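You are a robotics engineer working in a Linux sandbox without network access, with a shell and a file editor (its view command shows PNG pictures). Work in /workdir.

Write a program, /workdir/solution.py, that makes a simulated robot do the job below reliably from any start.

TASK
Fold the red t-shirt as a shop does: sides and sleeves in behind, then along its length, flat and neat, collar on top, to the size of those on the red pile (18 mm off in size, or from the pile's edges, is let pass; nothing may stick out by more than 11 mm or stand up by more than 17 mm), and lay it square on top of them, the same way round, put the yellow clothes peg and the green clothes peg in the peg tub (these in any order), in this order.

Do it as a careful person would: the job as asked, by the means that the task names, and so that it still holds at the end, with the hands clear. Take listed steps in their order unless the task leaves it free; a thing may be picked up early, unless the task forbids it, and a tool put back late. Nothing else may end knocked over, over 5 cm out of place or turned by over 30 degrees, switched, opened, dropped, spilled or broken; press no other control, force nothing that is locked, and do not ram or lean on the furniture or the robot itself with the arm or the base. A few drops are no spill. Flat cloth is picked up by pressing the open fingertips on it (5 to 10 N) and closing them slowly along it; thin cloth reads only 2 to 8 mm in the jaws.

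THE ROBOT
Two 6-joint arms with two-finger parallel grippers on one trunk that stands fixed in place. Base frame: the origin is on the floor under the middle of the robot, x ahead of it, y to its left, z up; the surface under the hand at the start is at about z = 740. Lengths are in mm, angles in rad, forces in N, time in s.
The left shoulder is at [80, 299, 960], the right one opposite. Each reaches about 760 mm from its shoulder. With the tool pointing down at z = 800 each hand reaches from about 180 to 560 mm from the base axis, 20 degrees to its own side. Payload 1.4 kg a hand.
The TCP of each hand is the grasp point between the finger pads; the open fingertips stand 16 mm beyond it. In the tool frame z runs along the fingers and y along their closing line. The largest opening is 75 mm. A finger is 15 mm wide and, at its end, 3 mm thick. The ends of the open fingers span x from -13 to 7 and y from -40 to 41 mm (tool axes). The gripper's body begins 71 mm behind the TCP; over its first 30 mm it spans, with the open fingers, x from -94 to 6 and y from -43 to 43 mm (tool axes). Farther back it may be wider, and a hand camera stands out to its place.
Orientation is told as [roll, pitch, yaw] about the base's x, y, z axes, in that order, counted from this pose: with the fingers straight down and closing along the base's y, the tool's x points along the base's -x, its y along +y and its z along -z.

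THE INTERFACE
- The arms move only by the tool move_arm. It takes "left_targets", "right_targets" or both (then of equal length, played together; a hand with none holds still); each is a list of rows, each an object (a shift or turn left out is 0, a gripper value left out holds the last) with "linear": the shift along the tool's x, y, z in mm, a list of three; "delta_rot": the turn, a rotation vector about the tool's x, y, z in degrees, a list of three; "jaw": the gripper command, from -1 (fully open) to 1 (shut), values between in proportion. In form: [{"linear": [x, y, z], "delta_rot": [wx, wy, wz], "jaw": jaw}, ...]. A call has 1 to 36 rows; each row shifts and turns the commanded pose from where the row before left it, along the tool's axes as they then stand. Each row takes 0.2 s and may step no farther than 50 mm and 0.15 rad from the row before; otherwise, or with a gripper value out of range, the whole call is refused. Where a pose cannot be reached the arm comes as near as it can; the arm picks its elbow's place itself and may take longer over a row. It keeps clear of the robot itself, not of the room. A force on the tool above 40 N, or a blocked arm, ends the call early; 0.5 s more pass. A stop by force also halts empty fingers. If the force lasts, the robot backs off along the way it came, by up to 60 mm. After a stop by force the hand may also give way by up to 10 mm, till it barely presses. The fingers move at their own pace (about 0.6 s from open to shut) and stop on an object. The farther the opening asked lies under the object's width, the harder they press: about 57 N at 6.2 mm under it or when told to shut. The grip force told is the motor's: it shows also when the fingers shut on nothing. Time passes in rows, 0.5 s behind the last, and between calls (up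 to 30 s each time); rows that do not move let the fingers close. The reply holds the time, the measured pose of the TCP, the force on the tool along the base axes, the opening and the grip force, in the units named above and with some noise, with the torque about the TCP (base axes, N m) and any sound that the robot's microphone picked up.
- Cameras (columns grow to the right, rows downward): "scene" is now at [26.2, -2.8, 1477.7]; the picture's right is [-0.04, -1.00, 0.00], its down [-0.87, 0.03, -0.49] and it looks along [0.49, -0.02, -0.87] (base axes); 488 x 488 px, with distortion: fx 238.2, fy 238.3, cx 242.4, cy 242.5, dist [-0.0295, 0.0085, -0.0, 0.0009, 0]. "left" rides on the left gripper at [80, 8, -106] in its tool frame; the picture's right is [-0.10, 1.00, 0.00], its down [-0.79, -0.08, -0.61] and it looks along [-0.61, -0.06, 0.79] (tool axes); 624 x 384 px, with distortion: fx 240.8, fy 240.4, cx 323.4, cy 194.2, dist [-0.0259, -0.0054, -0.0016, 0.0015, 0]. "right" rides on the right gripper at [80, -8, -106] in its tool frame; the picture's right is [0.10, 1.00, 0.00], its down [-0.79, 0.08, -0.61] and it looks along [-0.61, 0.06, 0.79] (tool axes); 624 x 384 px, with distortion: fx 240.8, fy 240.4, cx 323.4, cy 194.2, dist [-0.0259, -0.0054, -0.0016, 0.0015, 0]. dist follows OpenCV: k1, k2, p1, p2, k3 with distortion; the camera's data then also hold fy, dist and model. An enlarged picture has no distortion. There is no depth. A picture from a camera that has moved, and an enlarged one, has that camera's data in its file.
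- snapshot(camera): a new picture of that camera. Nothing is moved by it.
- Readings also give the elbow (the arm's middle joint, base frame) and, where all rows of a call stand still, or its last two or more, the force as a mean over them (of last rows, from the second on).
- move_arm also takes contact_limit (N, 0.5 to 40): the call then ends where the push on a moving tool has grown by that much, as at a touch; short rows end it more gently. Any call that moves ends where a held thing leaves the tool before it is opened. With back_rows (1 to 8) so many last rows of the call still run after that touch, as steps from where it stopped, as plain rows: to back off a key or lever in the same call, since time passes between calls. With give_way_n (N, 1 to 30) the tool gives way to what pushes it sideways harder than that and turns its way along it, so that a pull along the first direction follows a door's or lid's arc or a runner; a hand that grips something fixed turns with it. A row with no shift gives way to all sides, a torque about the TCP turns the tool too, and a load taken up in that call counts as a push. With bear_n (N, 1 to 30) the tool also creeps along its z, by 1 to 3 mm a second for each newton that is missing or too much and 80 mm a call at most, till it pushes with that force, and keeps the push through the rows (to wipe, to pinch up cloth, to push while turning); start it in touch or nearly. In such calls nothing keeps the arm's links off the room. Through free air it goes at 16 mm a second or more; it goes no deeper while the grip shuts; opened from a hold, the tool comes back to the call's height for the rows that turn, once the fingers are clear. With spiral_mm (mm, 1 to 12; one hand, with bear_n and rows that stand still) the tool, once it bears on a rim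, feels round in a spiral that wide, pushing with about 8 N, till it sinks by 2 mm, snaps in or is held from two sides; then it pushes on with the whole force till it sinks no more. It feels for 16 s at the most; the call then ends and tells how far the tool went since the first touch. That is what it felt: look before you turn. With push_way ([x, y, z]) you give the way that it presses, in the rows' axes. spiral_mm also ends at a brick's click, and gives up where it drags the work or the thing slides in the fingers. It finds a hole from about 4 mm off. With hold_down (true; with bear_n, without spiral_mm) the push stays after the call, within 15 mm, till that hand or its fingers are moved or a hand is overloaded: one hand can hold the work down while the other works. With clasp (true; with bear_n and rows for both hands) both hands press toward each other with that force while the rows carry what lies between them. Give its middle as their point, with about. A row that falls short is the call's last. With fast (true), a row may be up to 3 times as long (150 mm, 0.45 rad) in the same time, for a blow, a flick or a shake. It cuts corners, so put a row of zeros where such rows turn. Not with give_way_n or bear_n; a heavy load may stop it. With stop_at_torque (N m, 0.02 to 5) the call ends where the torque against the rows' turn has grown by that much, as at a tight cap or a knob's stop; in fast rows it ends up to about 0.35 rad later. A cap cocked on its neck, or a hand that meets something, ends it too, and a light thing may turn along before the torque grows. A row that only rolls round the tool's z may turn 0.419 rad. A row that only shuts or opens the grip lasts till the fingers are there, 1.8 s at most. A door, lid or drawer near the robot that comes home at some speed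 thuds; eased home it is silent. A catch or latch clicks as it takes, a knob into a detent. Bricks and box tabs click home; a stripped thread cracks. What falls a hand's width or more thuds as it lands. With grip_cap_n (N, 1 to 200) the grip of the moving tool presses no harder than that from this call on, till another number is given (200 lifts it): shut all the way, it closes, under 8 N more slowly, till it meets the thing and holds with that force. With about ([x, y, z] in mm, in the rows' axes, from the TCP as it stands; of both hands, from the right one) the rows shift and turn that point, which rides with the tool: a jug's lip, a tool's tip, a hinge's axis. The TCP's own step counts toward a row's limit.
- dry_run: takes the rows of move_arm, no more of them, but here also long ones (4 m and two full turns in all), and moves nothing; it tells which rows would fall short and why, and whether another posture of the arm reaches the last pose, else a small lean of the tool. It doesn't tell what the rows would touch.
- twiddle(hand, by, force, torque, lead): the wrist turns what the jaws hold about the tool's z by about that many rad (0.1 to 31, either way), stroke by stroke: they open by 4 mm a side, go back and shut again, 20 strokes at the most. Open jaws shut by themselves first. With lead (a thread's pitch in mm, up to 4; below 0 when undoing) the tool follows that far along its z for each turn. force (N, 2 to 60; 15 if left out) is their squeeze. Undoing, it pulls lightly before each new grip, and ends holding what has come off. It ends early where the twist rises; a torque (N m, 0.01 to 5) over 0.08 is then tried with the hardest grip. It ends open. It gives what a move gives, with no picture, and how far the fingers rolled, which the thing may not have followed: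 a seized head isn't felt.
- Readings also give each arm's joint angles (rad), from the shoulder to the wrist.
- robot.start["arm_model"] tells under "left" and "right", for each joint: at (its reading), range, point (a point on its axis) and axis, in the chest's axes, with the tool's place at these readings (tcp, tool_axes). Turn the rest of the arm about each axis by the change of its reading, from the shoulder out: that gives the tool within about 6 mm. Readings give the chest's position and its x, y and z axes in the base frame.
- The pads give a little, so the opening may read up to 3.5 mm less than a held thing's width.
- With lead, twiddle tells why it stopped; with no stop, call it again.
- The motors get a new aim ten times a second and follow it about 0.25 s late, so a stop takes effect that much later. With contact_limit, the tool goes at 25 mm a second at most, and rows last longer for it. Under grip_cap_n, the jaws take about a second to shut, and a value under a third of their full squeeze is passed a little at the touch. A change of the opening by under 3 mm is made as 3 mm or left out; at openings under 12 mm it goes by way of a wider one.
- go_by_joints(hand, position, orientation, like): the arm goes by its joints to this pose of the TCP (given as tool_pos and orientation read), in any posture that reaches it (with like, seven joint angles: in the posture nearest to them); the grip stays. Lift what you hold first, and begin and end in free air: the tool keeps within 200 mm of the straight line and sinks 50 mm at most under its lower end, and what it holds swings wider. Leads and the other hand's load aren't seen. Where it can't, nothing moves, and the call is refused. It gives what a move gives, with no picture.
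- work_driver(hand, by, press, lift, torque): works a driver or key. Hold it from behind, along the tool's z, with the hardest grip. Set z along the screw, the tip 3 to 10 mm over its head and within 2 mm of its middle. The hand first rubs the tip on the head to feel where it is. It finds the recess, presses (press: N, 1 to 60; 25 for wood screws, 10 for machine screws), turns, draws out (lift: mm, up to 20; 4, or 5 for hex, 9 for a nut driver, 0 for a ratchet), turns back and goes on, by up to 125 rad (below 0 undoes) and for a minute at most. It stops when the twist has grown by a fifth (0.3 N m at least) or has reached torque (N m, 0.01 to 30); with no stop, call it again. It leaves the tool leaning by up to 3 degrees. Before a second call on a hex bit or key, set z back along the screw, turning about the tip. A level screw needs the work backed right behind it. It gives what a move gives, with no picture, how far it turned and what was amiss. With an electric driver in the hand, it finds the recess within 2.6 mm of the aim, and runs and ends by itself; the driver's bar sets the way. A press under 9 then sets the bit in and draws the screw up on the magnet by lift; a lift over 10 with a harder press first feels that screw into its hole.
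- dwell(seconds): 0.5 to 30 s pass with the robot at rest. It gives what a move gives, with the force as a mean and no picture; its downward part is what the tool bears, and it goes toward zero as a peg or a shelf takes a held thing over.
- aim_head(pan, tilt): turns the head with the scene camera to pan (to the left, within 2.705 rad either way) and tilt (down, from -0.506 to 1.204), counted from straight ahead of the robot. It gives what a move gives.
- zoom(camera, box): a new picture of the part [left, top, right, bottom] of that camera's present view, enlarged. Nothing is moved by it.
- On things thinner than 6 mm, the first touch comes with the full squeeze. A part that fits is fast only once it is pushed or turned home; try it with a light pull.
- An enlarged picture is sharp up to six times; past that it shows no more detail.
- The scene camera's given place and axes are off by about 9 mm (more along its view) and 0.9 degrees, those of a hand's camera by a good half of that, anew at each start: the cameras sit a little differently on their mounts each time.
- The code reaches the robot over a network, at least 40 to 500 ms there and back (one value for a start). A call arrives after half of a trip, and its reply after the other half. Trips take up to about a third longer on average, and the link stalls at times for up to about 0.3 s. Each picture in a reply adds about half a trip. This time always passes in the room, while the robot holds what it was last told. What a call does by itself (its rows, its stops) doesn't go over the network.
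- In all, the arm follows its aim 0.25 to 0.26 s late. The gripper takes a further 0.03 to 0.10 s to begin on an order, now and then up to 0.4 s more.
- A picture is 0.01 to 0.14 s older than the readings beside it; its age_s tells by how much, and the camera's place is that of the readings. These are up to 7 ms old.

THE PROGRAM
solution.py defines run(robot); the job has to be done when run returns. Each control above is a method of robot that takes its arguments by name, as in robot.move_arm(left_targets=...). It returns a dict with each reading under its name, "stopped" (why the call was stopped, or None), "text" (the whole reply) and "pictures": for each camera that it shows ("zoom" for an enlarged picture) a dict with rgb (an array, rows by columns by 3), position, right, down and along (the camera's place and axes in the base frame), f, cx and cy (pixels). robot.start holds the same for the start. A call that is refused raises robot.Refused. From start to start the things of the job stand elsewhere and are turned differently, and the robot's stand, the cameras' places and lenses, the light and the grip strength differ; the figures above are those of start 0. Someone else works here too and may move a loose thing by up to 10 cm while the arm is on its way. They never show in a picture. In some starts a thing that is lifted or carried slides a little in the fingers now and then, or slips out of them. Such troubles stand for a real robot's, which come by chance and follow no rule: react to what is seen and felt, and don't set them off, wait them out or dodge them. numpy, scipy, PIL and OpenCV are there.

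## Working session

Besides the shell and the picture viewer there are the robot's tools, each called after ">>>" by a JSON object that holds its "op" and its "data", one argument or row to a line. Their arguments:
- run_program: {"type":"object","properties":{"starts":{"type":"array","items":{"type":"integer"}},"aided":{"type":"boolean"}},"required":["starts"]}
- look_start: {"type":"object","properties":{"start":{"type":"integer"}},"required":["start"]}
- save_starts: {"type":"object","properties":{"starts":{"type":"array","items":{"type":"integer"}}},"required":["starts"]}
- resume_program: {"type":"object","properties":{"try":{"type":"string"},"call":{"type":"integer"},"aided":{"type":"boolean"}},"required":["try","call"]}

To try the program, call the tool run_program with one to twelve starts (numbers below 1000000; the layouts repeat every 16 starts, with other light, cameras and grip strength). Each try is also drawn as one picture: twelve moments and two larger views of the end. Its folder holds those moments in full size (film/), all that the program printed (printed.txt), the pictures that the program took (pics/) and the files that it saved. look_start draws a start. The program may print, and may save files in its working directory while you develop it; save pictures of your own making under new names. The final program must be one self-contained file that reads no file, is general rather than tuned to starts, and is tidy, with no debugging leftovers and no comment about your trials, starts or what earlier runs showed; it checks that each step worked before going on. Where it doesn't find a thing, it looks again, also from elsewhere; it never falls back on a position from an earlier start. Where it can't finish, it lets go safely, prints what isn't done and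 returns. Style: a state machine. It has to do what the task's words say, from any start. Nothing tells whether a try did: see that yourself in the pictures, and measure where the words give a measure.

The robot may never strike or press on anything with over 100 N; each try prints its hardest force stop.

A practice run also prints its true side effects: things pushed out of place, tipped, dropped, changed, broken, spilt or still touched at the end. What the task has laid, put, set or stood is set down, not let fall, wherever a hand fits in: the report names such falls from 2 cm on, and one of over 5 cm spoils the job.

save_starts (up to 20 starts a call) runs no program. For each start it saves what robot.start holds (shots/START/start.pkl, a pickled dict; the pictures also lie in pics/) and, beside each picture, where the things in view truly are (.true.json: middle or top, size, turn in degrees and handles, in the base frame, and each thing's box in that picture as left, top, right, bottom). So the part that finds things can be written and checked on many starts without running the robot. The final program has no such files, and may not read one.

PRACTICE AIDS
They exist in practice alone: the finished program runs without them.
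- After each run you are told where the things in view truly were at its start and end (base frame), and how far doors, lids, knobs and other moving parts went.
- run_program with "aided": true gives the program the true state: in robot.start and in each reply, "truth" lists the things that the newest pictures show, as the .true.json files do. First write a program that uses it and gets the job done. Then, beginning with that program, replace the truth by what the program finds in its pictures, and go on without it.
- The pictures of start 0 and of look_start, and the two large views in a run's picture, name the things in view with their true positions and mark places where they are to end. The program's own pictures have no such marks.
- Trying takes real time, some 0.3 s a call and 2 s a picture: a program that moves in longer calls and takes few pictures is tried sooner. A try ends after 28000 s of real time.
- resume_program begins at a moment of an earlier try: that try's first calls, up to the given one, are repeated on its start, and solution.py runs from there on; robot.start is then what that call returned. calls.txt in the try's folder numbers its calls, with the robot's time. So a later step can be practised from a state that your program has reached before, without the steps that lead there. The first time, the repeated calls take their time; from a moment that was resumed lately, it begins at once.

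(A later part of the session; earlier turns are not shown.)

```bash
cd /workdir/dev; cat f1_core.py
```

```text
"""Folds the red t-shirt, lays it on the pile, then puts the two clothes pegs in the tub."""
from functools import partial
from itertools import islice, product, takewhile

import cv2
import numpy as np
from scipy.spatial import cKDTree
from scipy.spatial.transform import Rotation

# Lengths are in mm, angles in rad, forces in N.
TABLE = 740.0
CLOTH = TABLE + 2.5
SIDES, SIGNS = ("left", "right"), (1, -1)
UP = np.array([0.0, 0.0, 1.0])


class Trouble(Exception):
    """A step did not work."""


class Barred(Trouble):
    """A move was not begun, since an arm could not have made it."""


# ---------------------------------------------------------------- geometry

def unit(v):
    v = np.asarray(v, float)
    return v / np.linalg.norm(v)


def heading(angle):
    return np.array([np.cos(angle), np.sin(angle)])


def bearing(v):
    return float(np.arctan2(v[1], v[0]))


def wrap(angle):
    return (angle + np.pi) % (2 * np.pi) - np.pi


def at(xy, z):
    return np.array([xy[0], xy[1], z], float)


def skew(a):
    return np.array([[0, -a[2], a[1]], [a[2], 0, -a[0]], [-a[1], a[0], 0]], float)


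def turn(vector):
    return cv2.Rodrigues(np.asarray(vector, float))[0]


def turn_vector(matrix):
    return Rotation.from_matrix(matrix).as_rotvec()


def dot(a, b):
    return (a * b).sum(axis=-1)


def cross(a, b):
    return a[..., [1, 2, 0]] * b[..., [2, 0, 1]] - a[..., [2, 0, 1]] * b[..., [1, 2, 0]]


def attitude(yaw, pitch=0.0, lean=0.0):
    """Tool axes: the hand camera faces `yaw`; the fingers are tipped that way by `pitch`, and to its left by `lean`."""
    return turn([0, 0, yaw]) @ turn([lean, 0, 0]) @ turn([0, -pitch, 0]) @ np.diag([-1.0, 1.0, -1.0])


def spun(tool, angle):
    return turn(angle * UP) @ tool


def tipped(tool, way):
    """The tool with its fingers tipped toward a level direction, by that vector's length."""
    return turn([way[1], -way[0], 0]) @ tool


def upright(tool, slack):
    """The tool, tipped back till its fingers point down to within an angle."""
    axis = cross(tool[:, 2], -UP)
    tilt = np.arccos(np.clip(-tool[2, 2], -1, 1))
    return turn(unit(axis) * (tilt - slack)) @ tool if tilt > slack else tool


def facing(tool):
    """The yaw and the pitch of an attitude."""
    return bearing(tool[:, 1]) - np.pi / 2, float(np.arctan2(-tool[2, 0], -tool[2, 2]))


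def swing(a, b, t):
    """The attitude at fraction t of the way from attitude a to attitude b."""
    return a @ turn(t * turn_vector(a.T @ b))


def blend(a, b, t):
    """The pose at fraction t of the way from pose a to pose b."""
    return a[0] + t * (b[0] - a[0]), swing(a[1], b[1], t)


def stride(a, b):
    return np.linalg.norm(b[0] - a[0]), np.linalg.norm(turn_vector(a[1].T @ b[1]))


class Frame:
    """A place and a direction on the table; u runs along the direction and v to its left."""

    def __init__(self, origin, angle):
        self.origin, self.angle = np.array(origin[:2], float), float(angle)
        self.axes = np.array([heading(angle), heading(angle + np.pi / 2)])

    def world(self, uv):
        return np.asarray(uv, float) @ self.axes + self.origin

    def local(self, xy):
        return (np.asarray(xy, float)[..., :2] - self.origin) @ self.axes.T

    def place(self, frame):
        """Where a frame lies that is given in this one's terms."""
        return Frame(self.world(frame.origin), self.angle + frame.angle)

    def relate(self, frame):
        """A frame in this one's terms."""
        return Frame(self.local(frame.origin), wrap(frame.angle - self.angle))


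def distance(a, b):
    return float(np.linalg.norm(a.origin - b.origin))


def rectangle(length, width):
    return np.array([[1, 1], [1, -1], [-1, -1], [-1, 1]]) * [length / 2, width / 2]


def room(frame, size, points):
    """How far the nearest of some points lies outside a rectangle centred on a frame."""
    gaps = np.abs(frame.local(np.atleast_2d(points))) - np.divide(size, 2)
    return float((np.linalg.norm(np.maximum(gaps, 0), axis=1) + np.minimum(gaps.max(axis=1), 0)).min())


def fractions(count):
    return np.arange(1, count + 1) / count


def resample(knots, step):
    """Rows at even steps along a line of knots; the first three columns count as the place."""
    knots = np.array(knots, float)
    lengths = np.r_[0, np.cumsum(np.linalg.norm(np.diff(knots[:, :3], axis=0), axis=1) + 1e-6)]
    marks = lengths[-1] * fractions(int(lengths[-1] / step) + 1)
    return np.stack([np.interp(marks, lengths, column) for column in knots.T], axis=1)


def steadied(start, rows, span):
    """Rows averaged over a span. Cloth that swings to and fro once in that span then follows them without swinging."""
    padded = np.array([start] * (span - 1) + list(rows) + [rows[-1]] * (span - 1), float)
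    return [padded[i:i + span].mean(axis=0) for i in range(len(rows) + span - 1)]


# ---------------------------------------------------------------- arms

JOINTS = [0, 1, 3, 4, 5, 6]
FRICTION = np.radians([0.4, 0.3, 0.92, 0.95, 0.78, 0.74])
SHOULDER_FRICTION = np.radians([0, 0.12, 0, 0, 0, 0])
STIFFNESS = np.array([80.0, 80.0, 80.0, 10.0, 10.0, 10.0])
FLEX = np.array([0.06, 0.15, 0.55])
TIP = np.array([0.0, 0.0, 16.0])
OPEN = 75.0
PLATE = np.array([169.0, 512.0, 841.0])   # the front, half width and top of the robot's base plate
HAND_PARTS = np.array([[80, 0, -106, 23], [6, 62, -75, 8], [6, -62, -75, 8], [-94, 62, -75, 8], [-94, -62, -75, 8]])
TURNS = np.array(list(product(np.arange(-8, 9) * 0.07, repeat=3)))
SHOULDER_OUT, UPPER_ARM, FOREARM, FOREARM_BENT, WRIST, HAND, HAND_BENT = 20.0, 264.0, 252.3, 0.2404, 74.0, 182.4, 44.0


def off_plate(points):
    return np.maximum((points - PLATE).max(axis=-1), -points[..., 1] - PLATE[1])


class Arm:
    """One arm: its joints as read and as commanded, and how its true pose differs from the readings."""

    def __init__(self, side, start):
        model = start["arm_model"][side]
        chest = np.array(start["chest position"])
        self.side = side
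        self.zero = np.array(model["at"])[JOINTS]
        self.points = np.array(model["point"])[JOINTS] + chest
        self.axes = np.array([unit(model["axis"][j]) for j in JOINTS])
        self.skews = [(skew(a), skew(a) @ skew(a)) for a in self.axes]
        self.limits = np.array(model["range"])[JOINTS] + [0.07, -0.07]
        self.limits[2, 0] = FOREARM_BENT + 0.3
        self.tcp = np.array(model["tcp"]) + chest
        self.tool = Rotation.from_matrix(np.array(model["tool_axes"]).T).as_matrix()
        self.base = self.points[0, :2]
        self.offset, self.flex = np.zeros(6), FLEX.copy()
        picture = start["pictures"][side]
        self.eye = self.tool.T @ (picture["position"] - self.tcp)
        self.eye_axes = self.tool.T @ camera_axes(picture)
        self.opening = OPEN
        self.read(start)
        self.rest()

    def read(self, reply):
        self.joints = np.array(reply[self.side + "_joint angles"])[JOINTS]
        self.width = reply[self.side + "_width"]
        self.force = np.array(reply[self.side + "_wrist_force"])

    def rest(self):
        """Takes the arm's present readings for what it was last told."""
        self.aim, self.command = self.joints, self.chain(self.joints)[:2]

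    def chain(self, q):
        """TCP, tool axes, joint points and joint axes of the rigid arm."""
        spin, shift = np.eye(3), np.zeros(3)
        points, axes = np.empty((6, 3)), np.empty((6, 3))
        for j, angle in enumerate(q - self.zero):
            points[j], axes[j] = spin @ self.points[j] + shift, spin @ self.axes[j]
            spin = spin @ (np.eye(3) + np.sin(angle) * self.skews[j][0] + (1 - np.cos(angle)) * self.skews[j][1])
            shift = points[j] - spin @ self.points[j]
        return spin @ self.tcp + shift, spin @ self.tool, points, axes

    def unchain(self, point, tools):
        """Elbow-up joint angles of the rigid arm that put the fingertips at a point, for each of some attitudes."""
        x, z, sign = tools[..., 0], tools[..., 2], self.axes[0, 2]
        wrist = point - HAND_BENT * x - HAND * z - at(self.base, self.points[1, 2])
        facing = np.arctan2(wrist[:, 1], wrist[:, 0])
        out = np.c_[np.cos(facing), np.sin(facing), np.zeros(len(x))]
        tilt = np.arctan2(dot(z, out), -z[:, 2])
        level = -np.cos(tilt)[:, None] * out - np.sin(tilt)[:, None] * UP
        far, high = dot(wrist, out) - SHOULDER_OUT - WRIST * np.sin(tilt), wrist[:, 2] + WRIST * np.cos(tilt)
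        elbow = np.arccos(np.clip((far ** 2 + high ** 2 - UPPER_ARM ** 2 - FOREARM ** 2)
                                  / (2 * UPPER_ARM * FOREARM), -1, 1))
        shoulder = np.arctan2(far, high) - np.arctan2(FOREARM * np.sin(elbow), UPPER_ARM + FOREARM * np.cos(elbow))
        return np.c_[sign * facing, shoulder, elbow + FOREARM_BENT, np.pi - tilt - shoulder - elbow - FOREARM_BENT,
                     np.pi / 2 - sign * np.arcsin(dot(z, cross(UP, out))),
                     sign * np.arctan2(dot(x, cross(z, level)), dot(x, level))]

    def weight(self, q):
        """Torque of the arm's own weight about the shoulder, elbow and wrist, in N m."""
        tcp, tool, points, axes = self.chain(q)
        centres = np.array([(points[1] + points[2]) / 2, (points[2] + points[3]) / 2, points[3], points[4],
                            tcp + tool @ [-35, 0, -100]])
        masses = np.array([1.2, 1.0, 0.45, 0.4, 0.8]) * 9.81e-3
        return np.array([masses[j - 1:] @ cross(centres[j - 1:] - points[j], -UP) @ axes[j] for j in (1, 2, 3)])

    def bend(self, q):
        """True joint angles less the read ones."""
        return self.offset + np.radians(np.r_[0, self.flex * self.weight(q), 0, 0])

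    def friction(self, q):
        """How far a turning joint trails its command."""
        return FRICTION + SHOULDER_FRICTION * abs(self.weight(q)[0])

    def give(self, q, force):
        """How far the soft joints must be commanded beyond q for the fingertips to press with a force."""
        tcp, tool, points, axes = self.chain(q)
        return cross(axes, tcp + tool @ TIP - points) @ force / 1000 / STIFFNESS

    def clears_plate(self, q):
        """Whether the hand's camera and body, commanded to q, stay off the robot's base plate."""
        tcp, tool = self.chain(q)[:2]
        return bool((off_plate(tcp + HAND_PARTS[:, :3] @ tool.T) > HAND_PARTS[:, 3]).all())

    def pose(self, q=None):
        """True pose of the point between the fingertips, at the present joint readings unless others are given."""
        q = self.joints if q is None else q
        tcp, tool = self.chain(q + self.bend(q))[:2]
        return tcp + tool @ TIP, tool

    def goal(self):
        return self.pose(self.aim)

    def outward(self, point):
        return bearing(point[:2] - self.base)

    def range_to(self, point):
        return float(np.linalg.norm(point[:2] - self.base))

    def holds(self, least=1.0):
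        """Whether the fingers were told to shut and have something between them."""
        return self.opening == 0 and self.width >= least

    def first_of(self, point, tools):
        """Joint readings for the first of some attitudes that the arm's joints and the base plate allow at a point."""
        angles = self.unchain(point, tools)
        parts = point + (HAND_PARTS[:, :3] - TIP) @ tools.transpose(0, 2, 1)
        chosen = angles[0]
        for _ in range(2):
            readings = angles - self.bend(chosen)
            (tcp, tool), (tip, true_tool) = self.chain(chosen)[:2], self.pose(chosen)
            gaps = off_plate(tcp + ((parts - tip) @ true_tool + TIP) @ tool.T)
            good = ((readings > self.limits[:, 0]) & (readings < self.limits[:, 1])).all(axis=1)
            good &= (angles[:, 2] > self.limits[2, 0]) & (gaps > HAND_PARTS[:, 3] + 3).all(axis=1)
            if not good.any():
                return None
            chosen = readings[np.argmax(good)]
        return chosen

    def solve(self, pose, yield_by=0.0):
        """Joint readings that bring the fingertips to a pose, or None.

        The hand turns away from the attitude as far as it must, by yield_by at most; it rather tips outward or inward.
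        """
        point, tool = pose
        q = self.first_of(point, tool[None])
        if q is not None or not yield_by:
            return q
        tips = np.outer(np.arange(0.015, yield_by, 0.015), [1, -1]).ravel()
        others = TURNS[np.linalg.norm(TURNS, axis=1) < yield_by]
        turns = np.vstack([tips[:, None] * at(heading(self.outward(point) - np.pi / 2), 0), others])
        order = np.argsort(np.r_[np.abs(tips), 1.4 * np.linalg.norm(others, axis=1) + 0.05])
        return self.first_of(point, Rotation.from_rotvec(turns[order]).as_matrix() @ tool)

    def reach(self, pose, yield_by=0.0):
        q = self.solve(pose, yield_by)
        if q is None:
            raise Barred(f"the {self.side} hand cannot reach {np.round(pose[0])}")
        return q


class Body:
    """Moves the arms along true poses, making up for the joints' friction."""

    def __init__(self, robot):
        self.robot = robot
        self.arms = {side: Arm(side, robot.start) for side in SIDES}

    def take(self, reply):
        for arm in self.arms.values():
            arm.read(reply)
        return reply

    def wait(self, seconds):
        return self.take(self.robot.dwell(seconds=seconds))

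    def send(self, tracks, widths=None, **options):
        """Commands joint tracks of equal length as rows, with an opening for each row if given."""
        poses = {s: [self.arms[s].command] + [self.arms[s].chain(q)[:2] for q in tracks[s]] for s in tracks}
        rows, reached = {s: [] for s in tracks}, {s: [] for s in tracks}
        for i in range(len(next(iter(tracks.values())))):
            strides = [stride(poses[s][i], poses[s][i + 1]) for s in tracks]
            parts = int(max(max(length / 49, angle / 0.147) for length, angle in strides)) + 1
            for s in tracks:
                before = poses[s][i]
                for k in range(1, parts + 1):
                    after = blend(poses[s][i], poses[s][i + 1], k / parts)
                    row = step_row(before, after)
                    if widths and s in widths:
                        row["jaw"] = jaw(widths[s][i])
                    rows[s].append(row)
                    reached[s].append(after)
                    before = after
        total = len(next(iter(rows.values())))
        for first in range(0, total, 36):
            targets = {s + "_targets": rows[s][first:first + 36] for s in tracks}
            verdict = self.robot.dry_run(**targets)["text"]
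            if "fall short" in verdict:
                if not first:
                    raise Barred(verdict)
                for s in tracks:
                    self.arms[s].aim = self.arms[s].joints
                raise Trouble(verdict)
            reply = self.take(self.robot.move_arm(**targets, **options))
            for s in tracks:
                self.arms[s].command = reached[s][min(first + 36, total) - 1]
< truncated lines 368-434 >
..."text"]

    def grip(self, sides, opening, **options):
        """Sets the opening of some hands and leaves the arms as they are."""
        for side in sides:
            self.arms[side].opening = opening
        return self.take(self.robot.move_arm(**{s + "_targets": [{"jaw": jaw(opening)}] for s in sides}, **options))


def step_row(before, after):
    return {"linear": (before[1].T @ (after[0] - before[0])).tolist(),
            "delta_rot": np.degrees(turn_vector(before[1].T @ after[1])).tolist()}


def jaw(width):
    return float(np.clip(1 - 2 * width / OPEN, -1, 1))


# ---------------------------------------------------------------- cameras

def camera_axes(picture):
    return Rotation.from_matrix(np.array([picture["right"], picture["down"], picture["along"]]).T).as_matrix()


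class View:
    """A picture with the true place and axes of its camera."""

    def __init__(self, picture, place, axes):
        self.rgb, self.place, self.axes = picture["rgb"], place, axes
        self.focus = np.array([picture["f"], picture.get("fy", picture["f"])], float)
        self.centre = np.array([picture["cx"], picture["cy"]], float)
        self.lens = np.array(picture.get("dist", np.zeros(5)), float)

    def project(self, points):
        local = (np.asarray(points, float) - self.place) @ self.axes
        depth = np.maximum(local[..., 2], 1e-3)
        x, y = local[..., 0] / depth, local[..., 1] / depth
        k1, k2, p1, p2, k3 = self.lens
        r = np.minimum(x * x + y * y, 3.0)
        gain = 1 + r * (k1 + r * (k2 + r * k3))
        bent = np.stack([x * gain + 2 * p1 * x * y + p2 * (r + 2 * x * x),
                         y * gain + p1 * (r + 2 * y * y) + 2 * p2 * x * y], -1)
        return bent * self.focus + self.centre

    def sights(self, pixels):
        """Lines of sight in the camera's own axes."""
        flat = ((np.asarray(pixels, float).reshape(-1, 2) - self.centre) / self.focus)[:, None]
        flat = cv2.undistortPointsIter(flat, np.eye(3), self.lens, None, None, (3, 20, 1e-7))[:, 0]
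        return np.c_[flat, np.ones(len(flat))]

    def onto(self, pixels, z):
        rays = self.sights(pixels) @ self.axes.T
        return self.place[:2] + rays[:, :2] * ((z - self.place[2]) / np.minimum(rays[:, 2], -1e-3))[:, None]

    def plan(self, frame, us, vs, z):
        """The picture as seen from above on the level z: rows are the u and columns the v of a frame."""
        grid = frame.world(np.stack(np.meshgrid(us, vs, indexing="ij"), -1))
        pixels = self.project(np.dstack([grid, np.full(grid.shape[:2], z)])).astype(np.float32)
        return cv2.remap(self.rgb, pixels[..., 0], pixels[..., 1], cv2.INTER_LINEAR)


def channels(rgb, blur=0.7):
    return cv2.split(cv2.GaussianBlur(rgb.astype(np.float32), (0, 0), blur))


def is_red(rgb):
    r, g, b = channels(rgb)
    return (g < 0.62 * r) & (b < 0.62 * r) & (b > 0.45 * g) & (r > 45)


def red_edges(rgb):
    """Pixels, to a fraction, where red meets something lighter."""
    r, g, _ = channels(rgb)
    level = g - 0.65 * r
    dark = cv2.dilate((r < 70).astype(np.uint8), np.ones((3, 3))) > 0
    found = []
    for down, right in ((1, 0), (0, 1)):
        a, b = level[:level.shape[0] - down, :level.shape[1] - right], level[down:, right:]
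        rows, cols = np.nonzero((a * b < 0) & (np.abs(a - b) > 5) & ~dark[:a.shape[0], :a.shape[1]])
        t = a[rows, cols] / (a[rows, cols] - b[rows, cols])
        found.append(np.c_[cols + t * right, rows + t * down])
    return np.vstack(found)


# ---------------------------------------------------------------- the shirt's pattern and calibration on it

# u runs from the hem to the collar, v from the middle to one side.
HALF_SHIRT = np.array([[0, 182], [295, 182], [281, 220], [379, 281], [388, 274.5], [429, 206], [457, 152],
                       [487, 73], [499, 57], [488, 35]], float)
SHIRT = np.vstack([HALF_SHIRT, [[483.5, 0]], HALF_SHIRT[::-1] * [1, -1]])
PRINT = np.array([[291, -42.5], [291, 42.5], [377, 42.5], [377, -42.5]])
FINGER_ENDS = np.array([[3.2, -38.6, 16.0], [3.2, 38.6, 16.0]])


class Outline:
    """Closed lines on the table, as close points with their normals."""

    def __init__(self, polygons, keep=None):
        points, normals = [], []
        for polygon in polygons:
            for a, b in zip(polygon, np.roll(polygon, -1, axis=0)):
                count = int(np.linalg.norm(b - a) / 1.5) + 1
                points.append(a + (b - a) * (np.arange(count)[:, None] + 0.5) / count)
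                normals.append(np.tile(unit(b - a)[::-1] * [1, -1], (count, 1)))
        self.points, self.normals = np.vstack(points), np.vstack(normals)
        if keep:
            kept = keep(*self.points.T)
            self.points, self.normals = self.points[kept], self.normals[kept]
        self.tree = cKDTree(self.points)


def register(view, outline, pivot, spread, scales, start=None):
    """The shift and the turn about a pivot that make a camera see the cloth's edges on an outline.

    Returns them (mm, degrees), the number of edge pixels that fit, and the information matrix.
    """
    pixels = red_edges(view.rgb)
    x = np.zeros(6) if start is None else np.array(start, float)
    if len(pixels) < 30:
        return x, 0, np.zeros((6, 6))
    sights = view.sights(pixels) @ view.axes.T
    prior = np.diag(np.repeat(spread, 3) ** -2.0)
    for scale in scales:
        spin = turn(np.radians(x[3:]))
        place, rays = pivot + spin @ (view.place - pivot) + x[:3], sights @ spin.T
        rays = rays[rays[:, 2] < -0.15]
        spots = place + rays * ((CLOTH - place[2]) / rays[:, 2])[:, None]
        gap, nearest = outline.tree.query(spots[:, :2])
        normals = outline.normals[nearest]
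        planes = np.c_[normals, -(normals * rays[:, :2]).sum(axis=1) / rays[:, 2]]
        per_mm = view.focus[0] * rays[:, 2] / (CLOTH - place[2]) / np.linalg.norm(planes, axis=1)
        errors = ((spots[:, :2] - outline.points[nearest]) * normals).sum(axis=1) * per_mm
        slopes = np.c_[planes, np.radians(cross(spots - pivot - x[:3], planes))] * per_mm[:, None]
        weights = (gap * per_mm < 5 * scale) / (scale ** 2 + errors ** 2) / 12
        information = (slopes.T * weights) @ slopes
        x = x - np.linalg.solve(information + prior, (slopes.T * weights) @ errors + prior @ x)
    return x, int((gap * per_mm < 1.5).sum()), information


COARSE = [25, 20, 16, 12, 10, 8, 6, 5, 4, 3, 2, 2, 1.5, 1, 1, 0.8, 0.8]


def finger_pixels(pictures, expected):
    """Where the two open fingertips show in a hand camera: the tops of what stays dark in all its pictures."""
    light = np.percentile([p["rgb"].max(axis=2) for p in pictures], 75, axis=0).astype(np.float32)
    found = []
    for u, v in np.round(expected).astype(int):
        patch = cv2.resize(light[v - 30:v + 45, u - 30:u + 30], None, fx=4, fy=4, interpolation=cv2.INTER_LINEAR)
        dark = patch < (np.percentile(patch, 4) + np.median(patch[:60])) / 2
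        count, labels, stats, _ = cv2.connectedComponentsWithStats(dark.astype(np.uint8))
        if count < 2:
            return expected
        rows, cols = np.nonzero(labels == 1 + np.argmax(stats[1:, cv2.CC_STAT_AREA]))
        top = rows < rows.min() + 8
        found.append([u - 30 + (cols[top].mean() - 1.5) / 4, v - 30 + (rows.min() - 2) / 4])
    return np.array(found)


class Eyes:
    """The cameras, and the calibration that puts them and the two arms in one frame."""

    def __init__(self, body):
        self.body, self.robot = body, body.robot
        self.shift, self.spin = np.zeros(3), np.eye(3)
        self.whole = None

    def scene_view(self, picture):
        axes = camera_axes(picture)
        return View(picture, picture["position"] + axes @ self.shift, axes @ self.spin)

    def aim(self, pan, tilt):
        self.body.take(self.robot.aim_head(pan=pan, tilt=tilt))
        return self.scene()

    def scene(self):
        self.whole = self.scene_view(self.robot.snapshot(camera="scene")["pictures"]["scene"])
        return self.whole

    def close_up(self, points, margin=30.0):
        """An enlarged scene picture of the part of the table that holds some points."""
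        corners = [at(p + np.array(d) * margin, z) for p in np.asarray(points, float)[:, :2]
                   for d in ((1, 1), (1, -1), (-1, 1), (-1, -1)) for z in (TABLE, TABLE + 50)]
        pixels = self.whole.project(corners)
        size = np.array(self.whole.rgb.shape[1::-1]) - 1
        half = min(max(np.ptp(pixels, axis=0).max() / 2, 42), size.min() / 2)
        middle = np.clip((pixels.min(axis=0) + pixels.max(axis=0)) / 2, half, size - half)
        box = [int(v) for v in np.r_[middle - half, middle + half]]
        return self.scene_view(self.robot.zoom(camera="scene", box=box)["pictures"]["zoom"])

    def hand_picture(self, side):
        return self.robot.snapshot(camera=side)["pictures"][side]

    def hand_view(self, side, picture=None, joints=None):
        arm = self.body.arms[side]
        tip, tool = arm.pose(joints)
        picture = self.hand_picture(side) if picture is None else picture
        return View(picture, tip + tool @ (arm.eye - TIP), tool @ arm.eye_axes)

    def look_at(self, side, point, depth):
        """Takes a hand to where its camera has a point clear of the fingers, and returns that view."""
        arm = self.body.arms[side]
        tool = attitude(arm.outward(point), np.clip((arm.range_to(point) - 370) / 400, -0.3, 0.6))
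        self.body.travel({side: (point - tool @ (arm.eye - TIP + [-0.28 * depth, 0, depth]), tool)})
        return self.hand_view(side)

    def fit_scene(self, view, shirt):
        """Corrects the scene camera so that it sees the flat shirt at a given place."""
        outline = Outline([shirt.world(SHIRT), shirt.world(PRINT)])
        x, fitting, _ = register(view, outline, view.place, (10.0, 1.0), COARSE)
        given = view.axes @ self.spin.T
        self.shift = self.shift + given.T @ x[:3]
        view.place, view.axes = view.place + x[:3], turn(np.radians(x[3:])) @ view.axes
        self.spin = given.T @ view.axes
        return fitting

    def fit_mount(self, side, pictures):
        """Places a hand camera by where it sees its own open fingertips."""
        arm = self.body.arms[side]
        view = View(pictures[0], arm.eye, arm.eye_axes)
        rays = view.sights(finger_pixels(pictures, view.project(FINGER_ENDS))) @ arm.eye_axes.T
        depths = np.linalg.lstsq(np.c_[-rays[0], rays[1]], FINGER_ENDS[1] - FINGER_ENDS[0], rcond=None)[0]
        eye = FINGER_ENDS.mean(axis=0) - (rays * depths[:, None]).mean(axis=0)
        if np.linalg.norm(eye - arm.eye) < 32:
            arm.eye = eye

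    def fit_arms(self, shots, shirt):
        """Fits the joints' errors and the shirt's place to hand pictures of the flat shirt.

        shots holds (side, joint readings, picture). Returns the shirt's place and each picture's misfit in mm.
        """
        arms, seen = self.body.arms, shirt
        mounts = {side: (arm.eye.copy(), arm.eye_axes.copy()) for side, arm in arms.items()}
        spread = np.r_[[1.0, 1.5, 1.5, 2.5, 2.5, 2.5], [0.06, 0.2, 0.5], [0.6] * 3]
        spread = np.r_[spread, spread, 15.0, 15.0, 1.0]
        x, scatter = np.zeros(27), np.diag([1.8] * 3 + [0.3] * 3) ** 2
        for wide in (True, False, False):
            outline, equations = Outline([shirt.world(SHIRT), shirt.world(PRINT)]), []
            for side, joints, picture in shots:
                arm, view = arms[side], self.hand_view(side, picture, joints)
                tip, tool = arm.pose(joints)
                starts = [np.zeros(6)] + ([np.r_[0, 0, 0, 4 * d] for d in np.vstack([np.eye(3), -np.eye(3)])] * wide)
                fits = [register(view, outline, tip, (15.0, 4.0), COARSE[0 if wide else 4:], s) for s in starts]
                change, fitting, information = max(fits, key=lambda fit: fit[1])
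                _, _, points, axes = arm.chain(joints + arm.bend(joints))
                by_joint = np.c_[np.radians(cross(axes, tip - points)), axes].T
                slopes, first = np.zeros((6, 27)), 12 * SIDES.index(side)
                slopes[:, first:first + 12] = np.c_[by_joint, by_joint[:, 1:4] * arm.weight(joints),
                                                    np.vstack([np.zeros((3, 3)), tool])]
                slopes[:2, 24:26] = -np.eye(2)
                slopes[:, 26] = -np.r_[np.radians(cross(UP, tip - at(shirt.origin, 0))), UP]
                noise = np.linalg.inv(information + 1e-4 * np.eye(6)) + scatter * (1 if fitting > 150 else 100)
                equations.append((np.linalg.inv(np.linalg.cholesky(noise)), slopes, change + slopes @ x))
            trust = np.ones(len(equations))
            for _ in range(8):
                rows = np.vstack([t * w @ s for t, (w, s, _) in zip(trust, equations)] + [np.diag(1 / spread)])
                sides = np.concatenate([t * w @ c for t, (w, _, c) in zip(trust, equations)] + [np.zeros(27)])
                x = np.linalg.lstsq(rows, sides, rcond=None)[0]
                trust = np.array([(1 + np.sum((w @ (s @ x - c)) ** 2) / 12) ** -0.5 for w, s, c in equations])
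            for side, values in zip(SIDES, x[:24].reshape(2, 12)):
                arm, spin = arms[side], turn(np.radians(values[9:]))
                arm.offset, arm.flex = np.radians(values[:6]), FLEX + values[6:9]
                arm.eye, arm.eye_axes = TIP + spin @ (mounts[side][0] - TIP), spin @ mounts[side][1]
            shirt = Frame(seen.origin + x[24:26], seen.angle + np.radians(x[26]))
        return shirt, np.array([np.linalg.norm((s @ x - c)[:3]) for _, s, c in equations])


def survey_poses(arm, shirt, corner, far_corner, count):
    """Varied poses over a part of the table from which the hand's camera sees much of the shirt's outline."""
    chance = np.random.default_rng(7)
    marks = Outline([shirt.world(SHIRT), shirt.world(PRINT)]).points[::12]
    marks = np.c_[marks, np.full(len(marks), CLOTH)]
    poses = []
    for k in range(count):
        share = np.array([k * 0.618 % 1, (k + 0.5) / count])
        point = at(corner + share * np.subtract(far_corner, corner), TABLE + (280 if k % 4 == 2 else 100))
        options = []
        for _ in range(6):
            yaw = arm.outward(point) + chance.uniform(-1.3, 1.3)
            q = arm.solve((point, attitude(yaw, *chance.uniform(-0.2, 0.2, 2))), 0.75)
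            if q is not None:
                tool = arm.pose(q)[1]
                local = (marks - point - tool @ (arm.eye - TIP)) @ tool @ arm.eye_axes
                flat = local[:, :2] / np.maximum(local[:, 2:], 1)
                seen = flat[(np.abs(flat[:, 0]) < 1.2) & (flat[:, 1] > -0.72) & (flat[:, 1] < -0.05)]
                if len(seen) > 8:
                    options.append((np.linalg.det(np.cov(seen.T)) * len(seen), (point, tool)))
        if options:
            poses.append(max(options, key=lambda option: option[0])[1])
    return sorted(poses, key=lambda pose: bearing(-pose[1][:2, 0]))
```

```bash
cd /workdir/dev; cat f2_see.py; cat mk.py; ls ../runs | grep -E "^04[234]" | tr '\n' ' '
```

```text
# ---------------------------------------------------------------- finding things

TUB, PEG, PILE = (135.0, 100.0), (80.0, 23.0), (244.0, 215.0)
TUB_FLOOR, TUB_RIM, PILE_TOP = TABLE + 4, TABLE + 40, TABLE + 41
PEGS = ("green", "yellow")
GRID, CELL = Frame((120, -950), 0), 1.5
COLOURS = {
    "yellow": lambda r, g, b: (b < 0.58 * g) & (g > 0.6 * r) & (g < 1.05 * r) & (r > 45),
    "print": lambda r, g, b: (b < 0.68 * g) & (g > 0.6 * r) & (g < 1.05 * r) & (r > 45),
    "green": lambda r, g, b: (g > 1.22 * tint(r, g) * r + 2) & (g > 1.1 * b) & (g > 30),
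    "blue": lambda r, g, b: (b > 1.35 * r) & (b > 1.1 * g) & (b > 30),
}

# A shirt of the pile from above, about its middle: the collar end, the print and the lettering.
PILE_MARKS = Outline([
    np.array([[60, 103], [80, 105], [89, 100], [94, 91], [110, 91], [114, 25], [110, 24], [108, -26], [116, -46],
              [106, -56], [103, -89], [100, -95], [93, -95], [88, -105], [60, -106]], float),
    np.array([[-3, 44.5], [-82.5, 40], [-83.5, -37.5], [-2.5, -35]]),
    np.array([[-95.5, 60], [-125, 60], [-125, -54], [-96, -54]]),
], lambda u, v: (u > 62) | ((u < 0) & (u > -98)))
STRIP_LENGTH, PRINT_TO_COLLAR = 489.0, 155.0
PILE_PRINT = np.array([-43.0, 3.0])
PILE_LEVEL, LOAD_LEVEL = PILE_TOP - 9, PILE_TOP + 26   # the print of its top shirt, and of one more laid on it


def tint(r, g):
    """The ratio of green to red on the pale parts of a picture."""
    pale = (g > 0.8 * r) & (g > 80)
    return float(np.median(g[pale] / (r[pale] + 1))) if pale.any() else 1.0


def rim(frame, size):
    """Points round a rectangle centred on a frame."""
    return Outline([frame.world(rectangle(*size))]).points[::6]


def table_plan(view, z):
    return view.plan(GRID, np.arange(0, 750, CELL), np.arange(0, 1550, CELL), z)


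def contours(mask):
    """The outlines of a mask's patches on the table plan, the largest first."""
    lines, links = cv2.findContours(mask.astype(np.uint8), cv2.RETR_CCOMP, cv2.CHAIN_APPROX_NONE)
    outer = [line for i, line in enumerate(lines) if links[0, i, 3] < 0]
    return [GRID.world(line[:, 0, ::-1] * CELL) for line in sorted(outer, key=cv2.contourArea, reverse=True)[:12]]


def patches(view, colour, z):
    """The patches of a colour on the level z: the frame, size and outline of each, and the share of red round it.

    What lies outside the picture counts as red.
    """
    plan = table_plan(view, z)
    red = is_red(plan) | ~plan.any(axis=2)
    mask = cv2.morphologyEx(COLOURS[colour](*channels(plan)).astype(np.uint8), cv2.MORPH_CLOSE,
                            cv2.getStructuringElement(cv2.MORPH_ELLIPSE, (9, 9)))
    for points in contours(cv2.morphologyEx(mask, cv2.MORPH_OPEN, np.ones((3, 3)))):
        centre, size, angle = cv2.minAreaRect(points.astype(np.float32))
        frame, size = Frame(centre, np.radians(angle) + (size[1] > size[0]) * np.pi / 2), np.sort(size)[::-1] + CELL
        around = np.clip(GRID.local(rim(frame, size + 16)) / CELL, 0, np.array(red.shape) - 1).astype(int)
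        yield frame, size, red[tuple(around.T)].mean(), points


def find_peg(view, colour):
    """The place of a peg, with u along it, or None."""
    for frame, (length, width), red, points in patches(view, colour, TABLE + 9):
        steep = np.linalg.norm(frame.origin - view.place[:2]) < 2.5 * (view.place[2] - TABLE)
        if steep and 58 < length < 108 and 12 < width < 44 and (colour != "yellow" or red < 0.35):
            moments = cv2.moments(points.astype(np.float32))
            return Frame(frame.origin, np.arctan2(2 * moments["mu11"], moments["mu20"] - moments["mu02"]) / 2)
    return None


def find_tub(view):
    """The place of the tub, with u along it, or None. The sides away from the camera show the bare rim."""
    for frame, size, _, _ in patches(view, "blue", TUB_RIM):
        for turned, extents in ((0, size), (np.pi / 2, size[::-1])):
            box, extra = Frame(frame.origin, frame.angle + turned), extents - TUB
            camera = box.local(view.place)
            wall = np.maximum(np.abs(camera) - np.divide(TUB, 2), 0) * 40 / (view.place[2] - TABLE)
            if (extra > -14).all() and (extra < wall + 12).all():
                return Frame(box.world(-np.sign(camera) * np.clip(extra, 0, wall) / 2), box.angle)
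    return None


def find_prints(view, z):
    """The outlines of the shirts' square prints on the level z."""
    return [points for _, size, red, points in patches(view, "print", z) if size[0] < 110 and size[1] > 62 and red > 0.5]


def fit_pattern(view, outline, guess, reach=80, turns=0.6, z=CLOTH):
    """The frame, near a guess, in which the cloth's edges lie on an outline; and the share of that which is seen."""
    cell, centre = 3.0, outline.points.mean(axis=0)
    half = int(np.linalg.norm(outline.points - centre, axis=1).max() / cell) + 6
    span = np.arange(-half - int(reach / cell), half + int(reach / cell) + 1) * cell
    plan = view.plan(Frame(guess.world(centre), 0), span, span, z)
    red = is_red(plan)
    signs = (red * 1.0 - (~red & (plan[..., 0] > 90))).astype(np.float32)
    best = (-np.inf, guess)
    for angle in guess.angle + np.arange(-turns, turns + 0.01, 0.04):
        weights = np.zeros((2 * half + 1,) * 2, np.float32)
        for gap in (-12, -8, -4, 4, 8, 12):
            cells = np.round(Frame((0, 0), angle).world(outline.points - centre + gap * outline.normals) / cell)
            weights[tuple(cells.astype(int).T + half)] = np.sign(gap)
        _, score, _, (col, row) = cv2.minMaxLoc(cv2.matchTemplate(signs, weights, cv2.TM_CCORR))
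        middle = guess.world(centre) + span[[row + half, col + half]]
        best = max(best, (score / np.abs(weights).sum(), Frame(middle - Frame((0, 0), angle).world(centre), angle)),
                   key=lambda fit: fit[0])
    frame, pixels = best[1], red_edges(view.rgb)
    if len(pixels) < 30:
        return frame, 0.0
    edges = view.onto(pixels, z)
    tree, marks, normals = cKDTree(edges), outline.points[::3], outline.normals[::3]
    for scale in (4, 3, 3, 2, 2, 2):
        gap, nearest = tree.query(frame.world(marks))
        errors = dot(frame.local(edges[nearest]) - marks, normals)
        slopes = np.c_[normals, marks[:, 0] * normals[:, 1] - marks[:, 1] * normals[:, 0]]
        weighted = slopes.T / ((1.5 * scale) ** 2 + gap ** 2) * (gap < 5 * scale)
        change = np.linalg.solve(weighted @ slopes + 1e-6 * np.eye(3), weighted @ errors)
        frame = Frame(frame.world(change[:2]), frame.angle + change[2])
    return frame, float(np.mean(gap < 5))


def find_flat_shirt(view):
    """The place of the spread shirt (origin in the middle of the hem, u toward the collar), or None."""
    cell, reach = 6.0, 60
    xs, ys = np.arange(-100, 1100, cell), np.arange(-1000, 700, cell)
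    red = is_red(view.plan(Frame((0, 0), 0), xs, ys, CLOTH)).astype(np.float32)
    best = (0.0, None)
    for angle in np.radians(np.arange(-180, 180, 4)):
        shape = np.zeros((2 * reach + 1,) * 2, np.float32)
        corners = Frame((0, 0), angle).world(SHIRT - [250, 0]) / cell + reach
        cv2.fillPoly(shape, [np.round(corners[:, ::-1]).astype(np.int32)], 1.0)
        weights = 1.5 * shape - 0.5 * cv2.dilate(shape, np.ones((9, 9)))
        _, score, _, (col, row) = cv2.minMaxLoc(cv2.matchTemplate(red, weights, cv2.TM_CCORR))
        middle = np.array([xs[row + reach], ys[col + reach]])
        best = max(best, (score / shape.sum(), Frame(middle - 250 * heading(angle), angle)), key=lambda b: b[0])
    return best[1] if best[0] > 0.7 else None


def find_table_edge(view, shirt):
    """The x at which the pale table top comes into view on both sides of the spread shirt, or 0 if that is far off."""
    xs, ys = shirt.origin[0] + np.arange(60, -110, -2.0), shirt.origin[1] + np.r_[-250:-195:3.0, 195:250:3.0]
    light = np.percentile(channels(view.plan(Frame((0, 0), 0), xs, ys, TABLE))[1], 70, axis=1)
    dark = light < 0.65 * np.median(light[:20])
    return float(min(xs[np.argmax(dark)], shirt.origin[0])) if dark.any() else 0.0


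def find_pile(view, shirt):
    """The place of the pile's top shirt (origin in its middle, u toward the collar), or None."""
    for mark in find_prints(view, PILE_LEVEL):
        if abs(shirt.local(mark.mean(axis=0))[1]) > 130:
            frame, share = fit_pattern(view, PILE_MARKS, Frame(mark.mean(axis=0) - PILE_PRINT, 0), 60, 0.8, PILE_LEVEL)
            log('pile share', round(share, 2))  # DEV
            if share > 0.6:
                return frame
    return None


def find_load(view, pile):
    """The outline, in the pile's terms, of the print of the shirt that was laid on it, or None."""
    for mark in find_prints(view, LOAD_LEVEL):
        if room(pile, PILE, mark.mean(axis=0)) < 0:
            return Outline([cv2.approxPolyDP(pile.local(mark).astype(np.float32), 1.6, True)[:, 0]])
    return None


def find_loaded_pile(view, load, guess):
    """The place of the pile, by the print of the shirt that was laid on it, or None."""
    shift = Frame((0, 0), guess.angle).world(load.points.mean(axis=0))
    for middle in [mark.mean(axis=0) - shift for mark in find_prints(view, LOAD_LEVEL)] + [guess.origin]:
        frame, share = fit_pattern(view, load, Frame(middle, guess.angle), 60, 0.6, LOAD_LEVEL)
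        log('load share', round(share, 2))  # DEV
        if share > 0.7:
            return frame
    return None


def cloth_outline(view, z, pile=None):
    """Points round the largest red patch on the level z, leaving out the pile if its place is given."""
    red = is_red(table_plan(view, z)).astype(np.uint8)
    if pile is not None:
        box = [at(corner, level) for corner in pile.world(rectangle(*np.add(PILE, 12))) for level in (TABLE, PILE_TOP)]
        cells = np.round(GRID.local(view.onto(view.project(box), z)) / CELL).astype(np.int32)
        cv2.fillConvexPoly(red, cv2.convexHull(cells[:, ::-1].copy()), 0)
    red = cv2.morphologyEx(red, cv2.MORPH_OPEN, np.ones((3, 3)))
    found = contours(cv2.morphologyEx(red, cv2.MORPH_CLOSE, np.ones((3, 3))))
    if not found:
        raise Trouble("the shirt is not in view")
    return found[0]


def border(points, start, end, sign):
    """The straight line v = offset + slope * u along one side of an outline, between two values of u."""
    us = np.arange(start, end, 6.0)
    near = np.abs(points[:, 0] - us[:, None]) < 3
    seen = near.any(axis=1)
    if seen.sum() < 5:
        raise Trouble("an edge of the shirt is not in view")
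    us, vs = us[seen], sign * np.where(near, sign * points[:, 1], -np.inf).max(axis=1)[seen]
    weights = np.ones(len(us))
    for _ in range(10):
        slope, offset = np.polyfit(us, vs, 1, w=weights)
        weights = (1 + ((vs - offset - slope * us) / 3) ** 2) ** -0.5
    return np.array([offset, slope])


class Strip:
    """The shirt with its sides folded in. Its frame lies in the middle of the hem, with u toward the collar.

    The collar's u is reckoned from the outline, from the print and from the hem; the middle value counts.
    """

    def __init__(self, view, guess, pile):
        outline = cloth_outline(view, TABLE + 5, pile)
        left, right = (border(guess.local(outline), 30, 440, sign) for sign in SIGNS)
        offset, slope = (left + right) / 2
        frame = guess.place(Frame((0, offset), np.arctan(slope)))
        self.frame = frame.place(Frame((border(frame.local(outline)[:, ::-1], -85, 85, -1)[0], 0), 0))
        self.outline = self.frame.local(outline)
        self.length = self.outline[:, 0].max()
        self.widths = np.array([(left - right) @ [1, u] for u in (30, 440)])
        prints = [self.frame.local(mark.mean(axis=0)) for mark in find_prints(view, TABLE + 5)]
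        log('prints', prints)  # DEV
        self.collar = np.median([self.length, STRIP_LENGTH] + [u + PRINT_TO_COLLAR for u, v in prints if abs(v) < 60])

    def edges(self, u):
        """The v of the left and the right edge."""
        return np.array([border(self.outline, u - 45, u + 45, sign) @ [1, u] for sign in SIGNS])
"""mk.py [OVERLAY [RUN STEP]...] : solution.py from the parts; without an overlay the final form"""
import sys,glob,pickle,base64,zlib,os,re
D='/workdir/dev/'
text=''.join(open(D+p+'.py').read() for p in ('f1_core','f2_see','f3_hands','f4_job'))
if len(sys.argv)<2:
    text=''.join(l for l in text.splitlines(True) if not l.rstrip().endswith('# DEV'))
else:
    S=[]
    for run,step in zip(sys.argv[2::2],sys.argv[3::2]):
        out=[]
        for d in sorted(glob.glob(f'/workdir/runs/{run}*'),key=lambda d:int(re.findall(r'\d+',d)[-1])):
            f=f'{d}/state_{step}.pkl'
            if not os.path.exists(f): continue
            s=pickle.load(open(f,'rb')); s['step']=step
            moves=[int(l.split()[0]) for l in open(d+'/calls.txt') if l.split()[-1] in('move_arm','dwell','aim_head') and int(l.split()[0])<=s['n']]
            s['n']=moves[-1]; S.append(s); out.append(f"{os.path.basename(d)}:{s['n']}")
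        print(step,*out)
    text+=open(D+'o_base.py').read()+f"\nSAVED = pickle.loads(zlib.decompress(base64.b64decode({base64.b64encode(zlib.compress(pickle.dumps(S)))!r})))\n"+open(D+sys.argv[1]+'.py').read()
open('/workdir/solution.py','w').write(text)
042_start160 042_start161 042_start162 042_start163 042_start164 042_start165 042_start166 042_start167 042_start168 042_start169 042_start170 042_start171 043_start172 043_start173 043_start174 043_start175 043_start176 043_start177 043_start178 043_start180 043_start181 043_start182 043_start184 043_start187 044_start185 044_start188 044_start195 044_start196 044_start197 044_start198 044_start204 044_start213 044_start214 044_start229 044_start245 044_start261 
```

```bash
cd /workdir; for d in runs/044_start{197,213,229,245,261,188,204}; do echo "== $d"; grep -E "barred|fall short|VARIANT|upper" $d/log.txt | cut -c1-200 | head -12; done; sed -n 366,436p dev/f1_core.py
```

```text
== runs/044_start197
VARIANT 5
upper [ 235.9 -181.3  772.5] [ 669.9 -191.3] [ 658.6 -157.5] 4.858668109864761 1.0
  #136 t=177.9 dry_run 7    left hand would fall short: row 3 (row 3: the arm would meet the other arm; short by 14.0 mm and 0.0 rad; another posture of the arm reaches the last pose)
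TROUBLE fold_sides left hand would fall short: row 3 (row 3: the arm would meet the other arm; short by 14.0 mm and 0.0 rad; another posture of the arm reaches the last pose)
<run_path>.Barred: left hand would fall short: row 3 (row 3: the arm would meet the other arm; short by 14.0 mm and 0.0 rad; another posture of the arm reaches the last pose)
== runs/044_start213
VARIANT 5
upper [ 240.9 -181.3  772.5] [ 670.6 -196.8] [ 667.6 -167.3] 2.859690617376753 1.0
  #136 t=153.9 dry_run 7    left hand would fall short: row 3 (row 3: the arm would meet the other arm; short by 16.0 mm and 0.0 rad; another posture of the arm reaches the last pose)
TROUBLE fold_sides left hand would fall short: row 3 (row 3: the arm would meet the other arm; short by 16.0 mm and 0.0 rad; another posture of the arm reaches the last pose)
<run_path>.Barred: left hand would fall short: row 3 (row 3: the arm would meet the other arm; short by 16.0 mm and 0.0 rad; another posture of the arm reaches the last pose)
== runs/044_start229
VARIANT 5
upper [ 240.7 -182.   772.5] [ 670.5 -194.2] [ 662.3 -162.4] 3.906573016202037 1.0
  #136 t=155.4 dry_run 7    left hand would fall short: row 2, 3 (row 2: the arm would meet the other arm; short by 5.0 mm and 0.0 rad; another posture of the arm reaches the last pose)
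TROUBLE fold_sides left hand would fall short: row 2, 3 (row 2: the arm would meet the other arm; short by 5.0 mm and 0.0 rad; another posture of the arm reaches the last pose)
<run_path>.Barred: left hand would fall short: row 2, 3 (row 2: the arm would meet the other arm; short by 5.0 mm and 0.0 rad; another posture of the arm reaches the last pose)
== runs/044_start245
VARIANT 5
upper [ 241.1 -182.5  772.5] [ 671. -195.] [ 669.  -165.5] 3.4078695018093197 1.0
  #136 t=155.9 dry_run 7    left hand would fall short: row 3 (row 3: the arm would meet the other arm; short by 15.0 mm and 0.0 rad; another posture of the arm reaches the last pose)
TROUBLE fold_sides left hand would fall short: row 3 (row 3: the arm would meet the other arm; short by 15.0 mm and 0.0 rad; another posture of the arm reaches the last pose)
<run_path>.Barred: left hand would fall short: row 3 (row 3: the arm would meet the other arm; short by 15.0 mm and 0.0 rad; another posture of the arm reaches the last pose)
== runs/044_start261
VARIANT 5
upper [ 241.  -181.   772.5] [ 670.8 -194.7] [ 664.7 -165.6] 2.65667353735178 1.0
  #136 t=161.5 dry_run 7    left hand would fall short: row 3 (row 3: the arm would meet the other arm; short by 15.0 mm and 0.0 rad; another posture of the arm reaches the last pose)
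TROUBLE fold_sides left hand would fall short: row 3 (row 3: the arm would meet the other arm; short by 15.0 mm and 0.0 rad; another posture of the arm reaches the last pose)
<run_path>.Barred: left hand would fall short: row 3 (row 3: the arm would meet the other arm; short by 15.0 mm and 0.0 rad; another posture of the arm reaches the last pose)
== runs/044_start188
VARIANT 12
upper [215.  -88.5 800.5] [639.5 -80.6] [641.7 -42.5] 7.367228499939272 0.9876543209876543
upper [215.  -88.5 840.1] [624.8 -44.7] [635.6 -38.3] 9.009953209845877 1.0
upper [215.  -88.5 866.3] [622.7 -40.3] [624.8 -35.7] 9.80135701750297 1.0
== runs/044_start204
VARIANT 12
upper [215.  -86.5 800.7] [639.3 -77. ] [642.7 -37.6] 7.81923559451923 1.0
upper [215.  -86.5 846.5] [622.9 -40.4] [632.5 -35. ] 9.947121706319193 1.0
            for s in tracks:
                self.arms[s].command = reached[s][min(first + 36, total) - 1]
                if widths and s in widths:
                    self.arms[s].opening = widths[s][-1]
            if reply["stopped"] or "out of reach" in reply["text"]:
                for s in tracks:
                    self.arms[s].rest()
                raise Trouble(reply["stopped"] or "a hand could not go all the way")
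        return reply

    def run(self, tracks, widths=None, settle=True, **options):
        """Runs joint tracks, each joint commanded ahead by its friction for as long as it turns."""
        commands = {}
        for side, track in tracks.items():
            arm = self.arms[side]
            steps = np.diff([arm.joints] + list(track), axis=0)
            commands[side] = [q + arm.friction(q) * np.clip(step / 0.003, -1, 1) for q, step in zip(track, steps)]
            commands[side] += [commands[side][-1], track[-1]] if settle else [track[-1]]
        reply = self.send(commands, {s: list(w) + [w[-1]] * 2 for s, w in (widths or {}).items()}, **options)
        for side, track in tracks.items():
            self.arms[side].aim = track[-1]
        return reply

    def follow(self, paths, widths=None, yield_by=1.8, **options):
        """Takes the fingertips through poses, one a row. Where a pose is out of reach, the attitude gives."""
        tracks = {s: [self.arms[s].reach(pose, yield_by) for pose in paths[s]] for s in paths}
        return self.run(tracks, widths, **options)

    def glide(self, goals, step=25.0, widths=None, **options):
        """Straight lines to poses."""
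        starts = {side: self.arms[side].goal() for side in goals}
        strides = [stride(starts[side], goals[side]) for side in goals]
        count = int(max(max(length / step, angle / 0.09) for length, angle in strides)) + 1
        paths = {s: [blend(starts[s], goals[s], (i + 1) / count) for i in range(count)] for s in goals}
        return self.follow(paths, {s: [w] * count for s, w in (widths or {}).items()}, **options)

    def route(self, goals):
        """Joint tracks through free air, which arch where a hand would dip on the way."""
        ends, count = {}, 1
        for side, goal in goals.items():
            arm = self.arms[side]
            ends[side] = arm.reach(goal, 1.0)
            length, angle = stride(arm.goal(), goal)
            count = max(count, int(max(length / 38, angle / 0.11, np.abs(ends[side] - arm.aim).max() / 0.12)) + 1)
        tracks = {}
        for side, goal in goals.items():
            arm, tracks[side] = self.arms[side], []
            floor = min(arm.goal()[0][2], goal[0][2])
            for share in fractions(count):
                q = arm.aim + (ends[side] - arm.aim) * share
                point, tool = arm.pose(q)
                raised = arm.solve((at(point, floor), tool), 1.0) if point[2] < floor - 3 else None
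                tracks[side].append(q if raised is None else raised)
        return tracks

    def travel(self, goals, widths=None, **options):
        tracks = self.route(goals)
        return self.run(tracks, {s: [w] * len(tracks[s]) for s, w in (widths or {}).items()}, **options)

    def allows(self, side, above, below):
        """Whether the robot would take a hand through free air to one pose, and from there to another."""
        arm = self.arms[side]
        try:
            track = self.route({side: above})[side][::-2][::-1] + [arm.reach(below, 0.3)]
        except Barred:
            return False
        poses = [arm.command] + [arm.chain(q)[:2] for q in track]
        rows = [step_row(before, after) for before, after in zip(poses, poses[1:])]
        return "fall short" not in self.robot.dry_run(**{side + "_targets": rows})["text"]

    def grip(self, sides, opening, **options):
```

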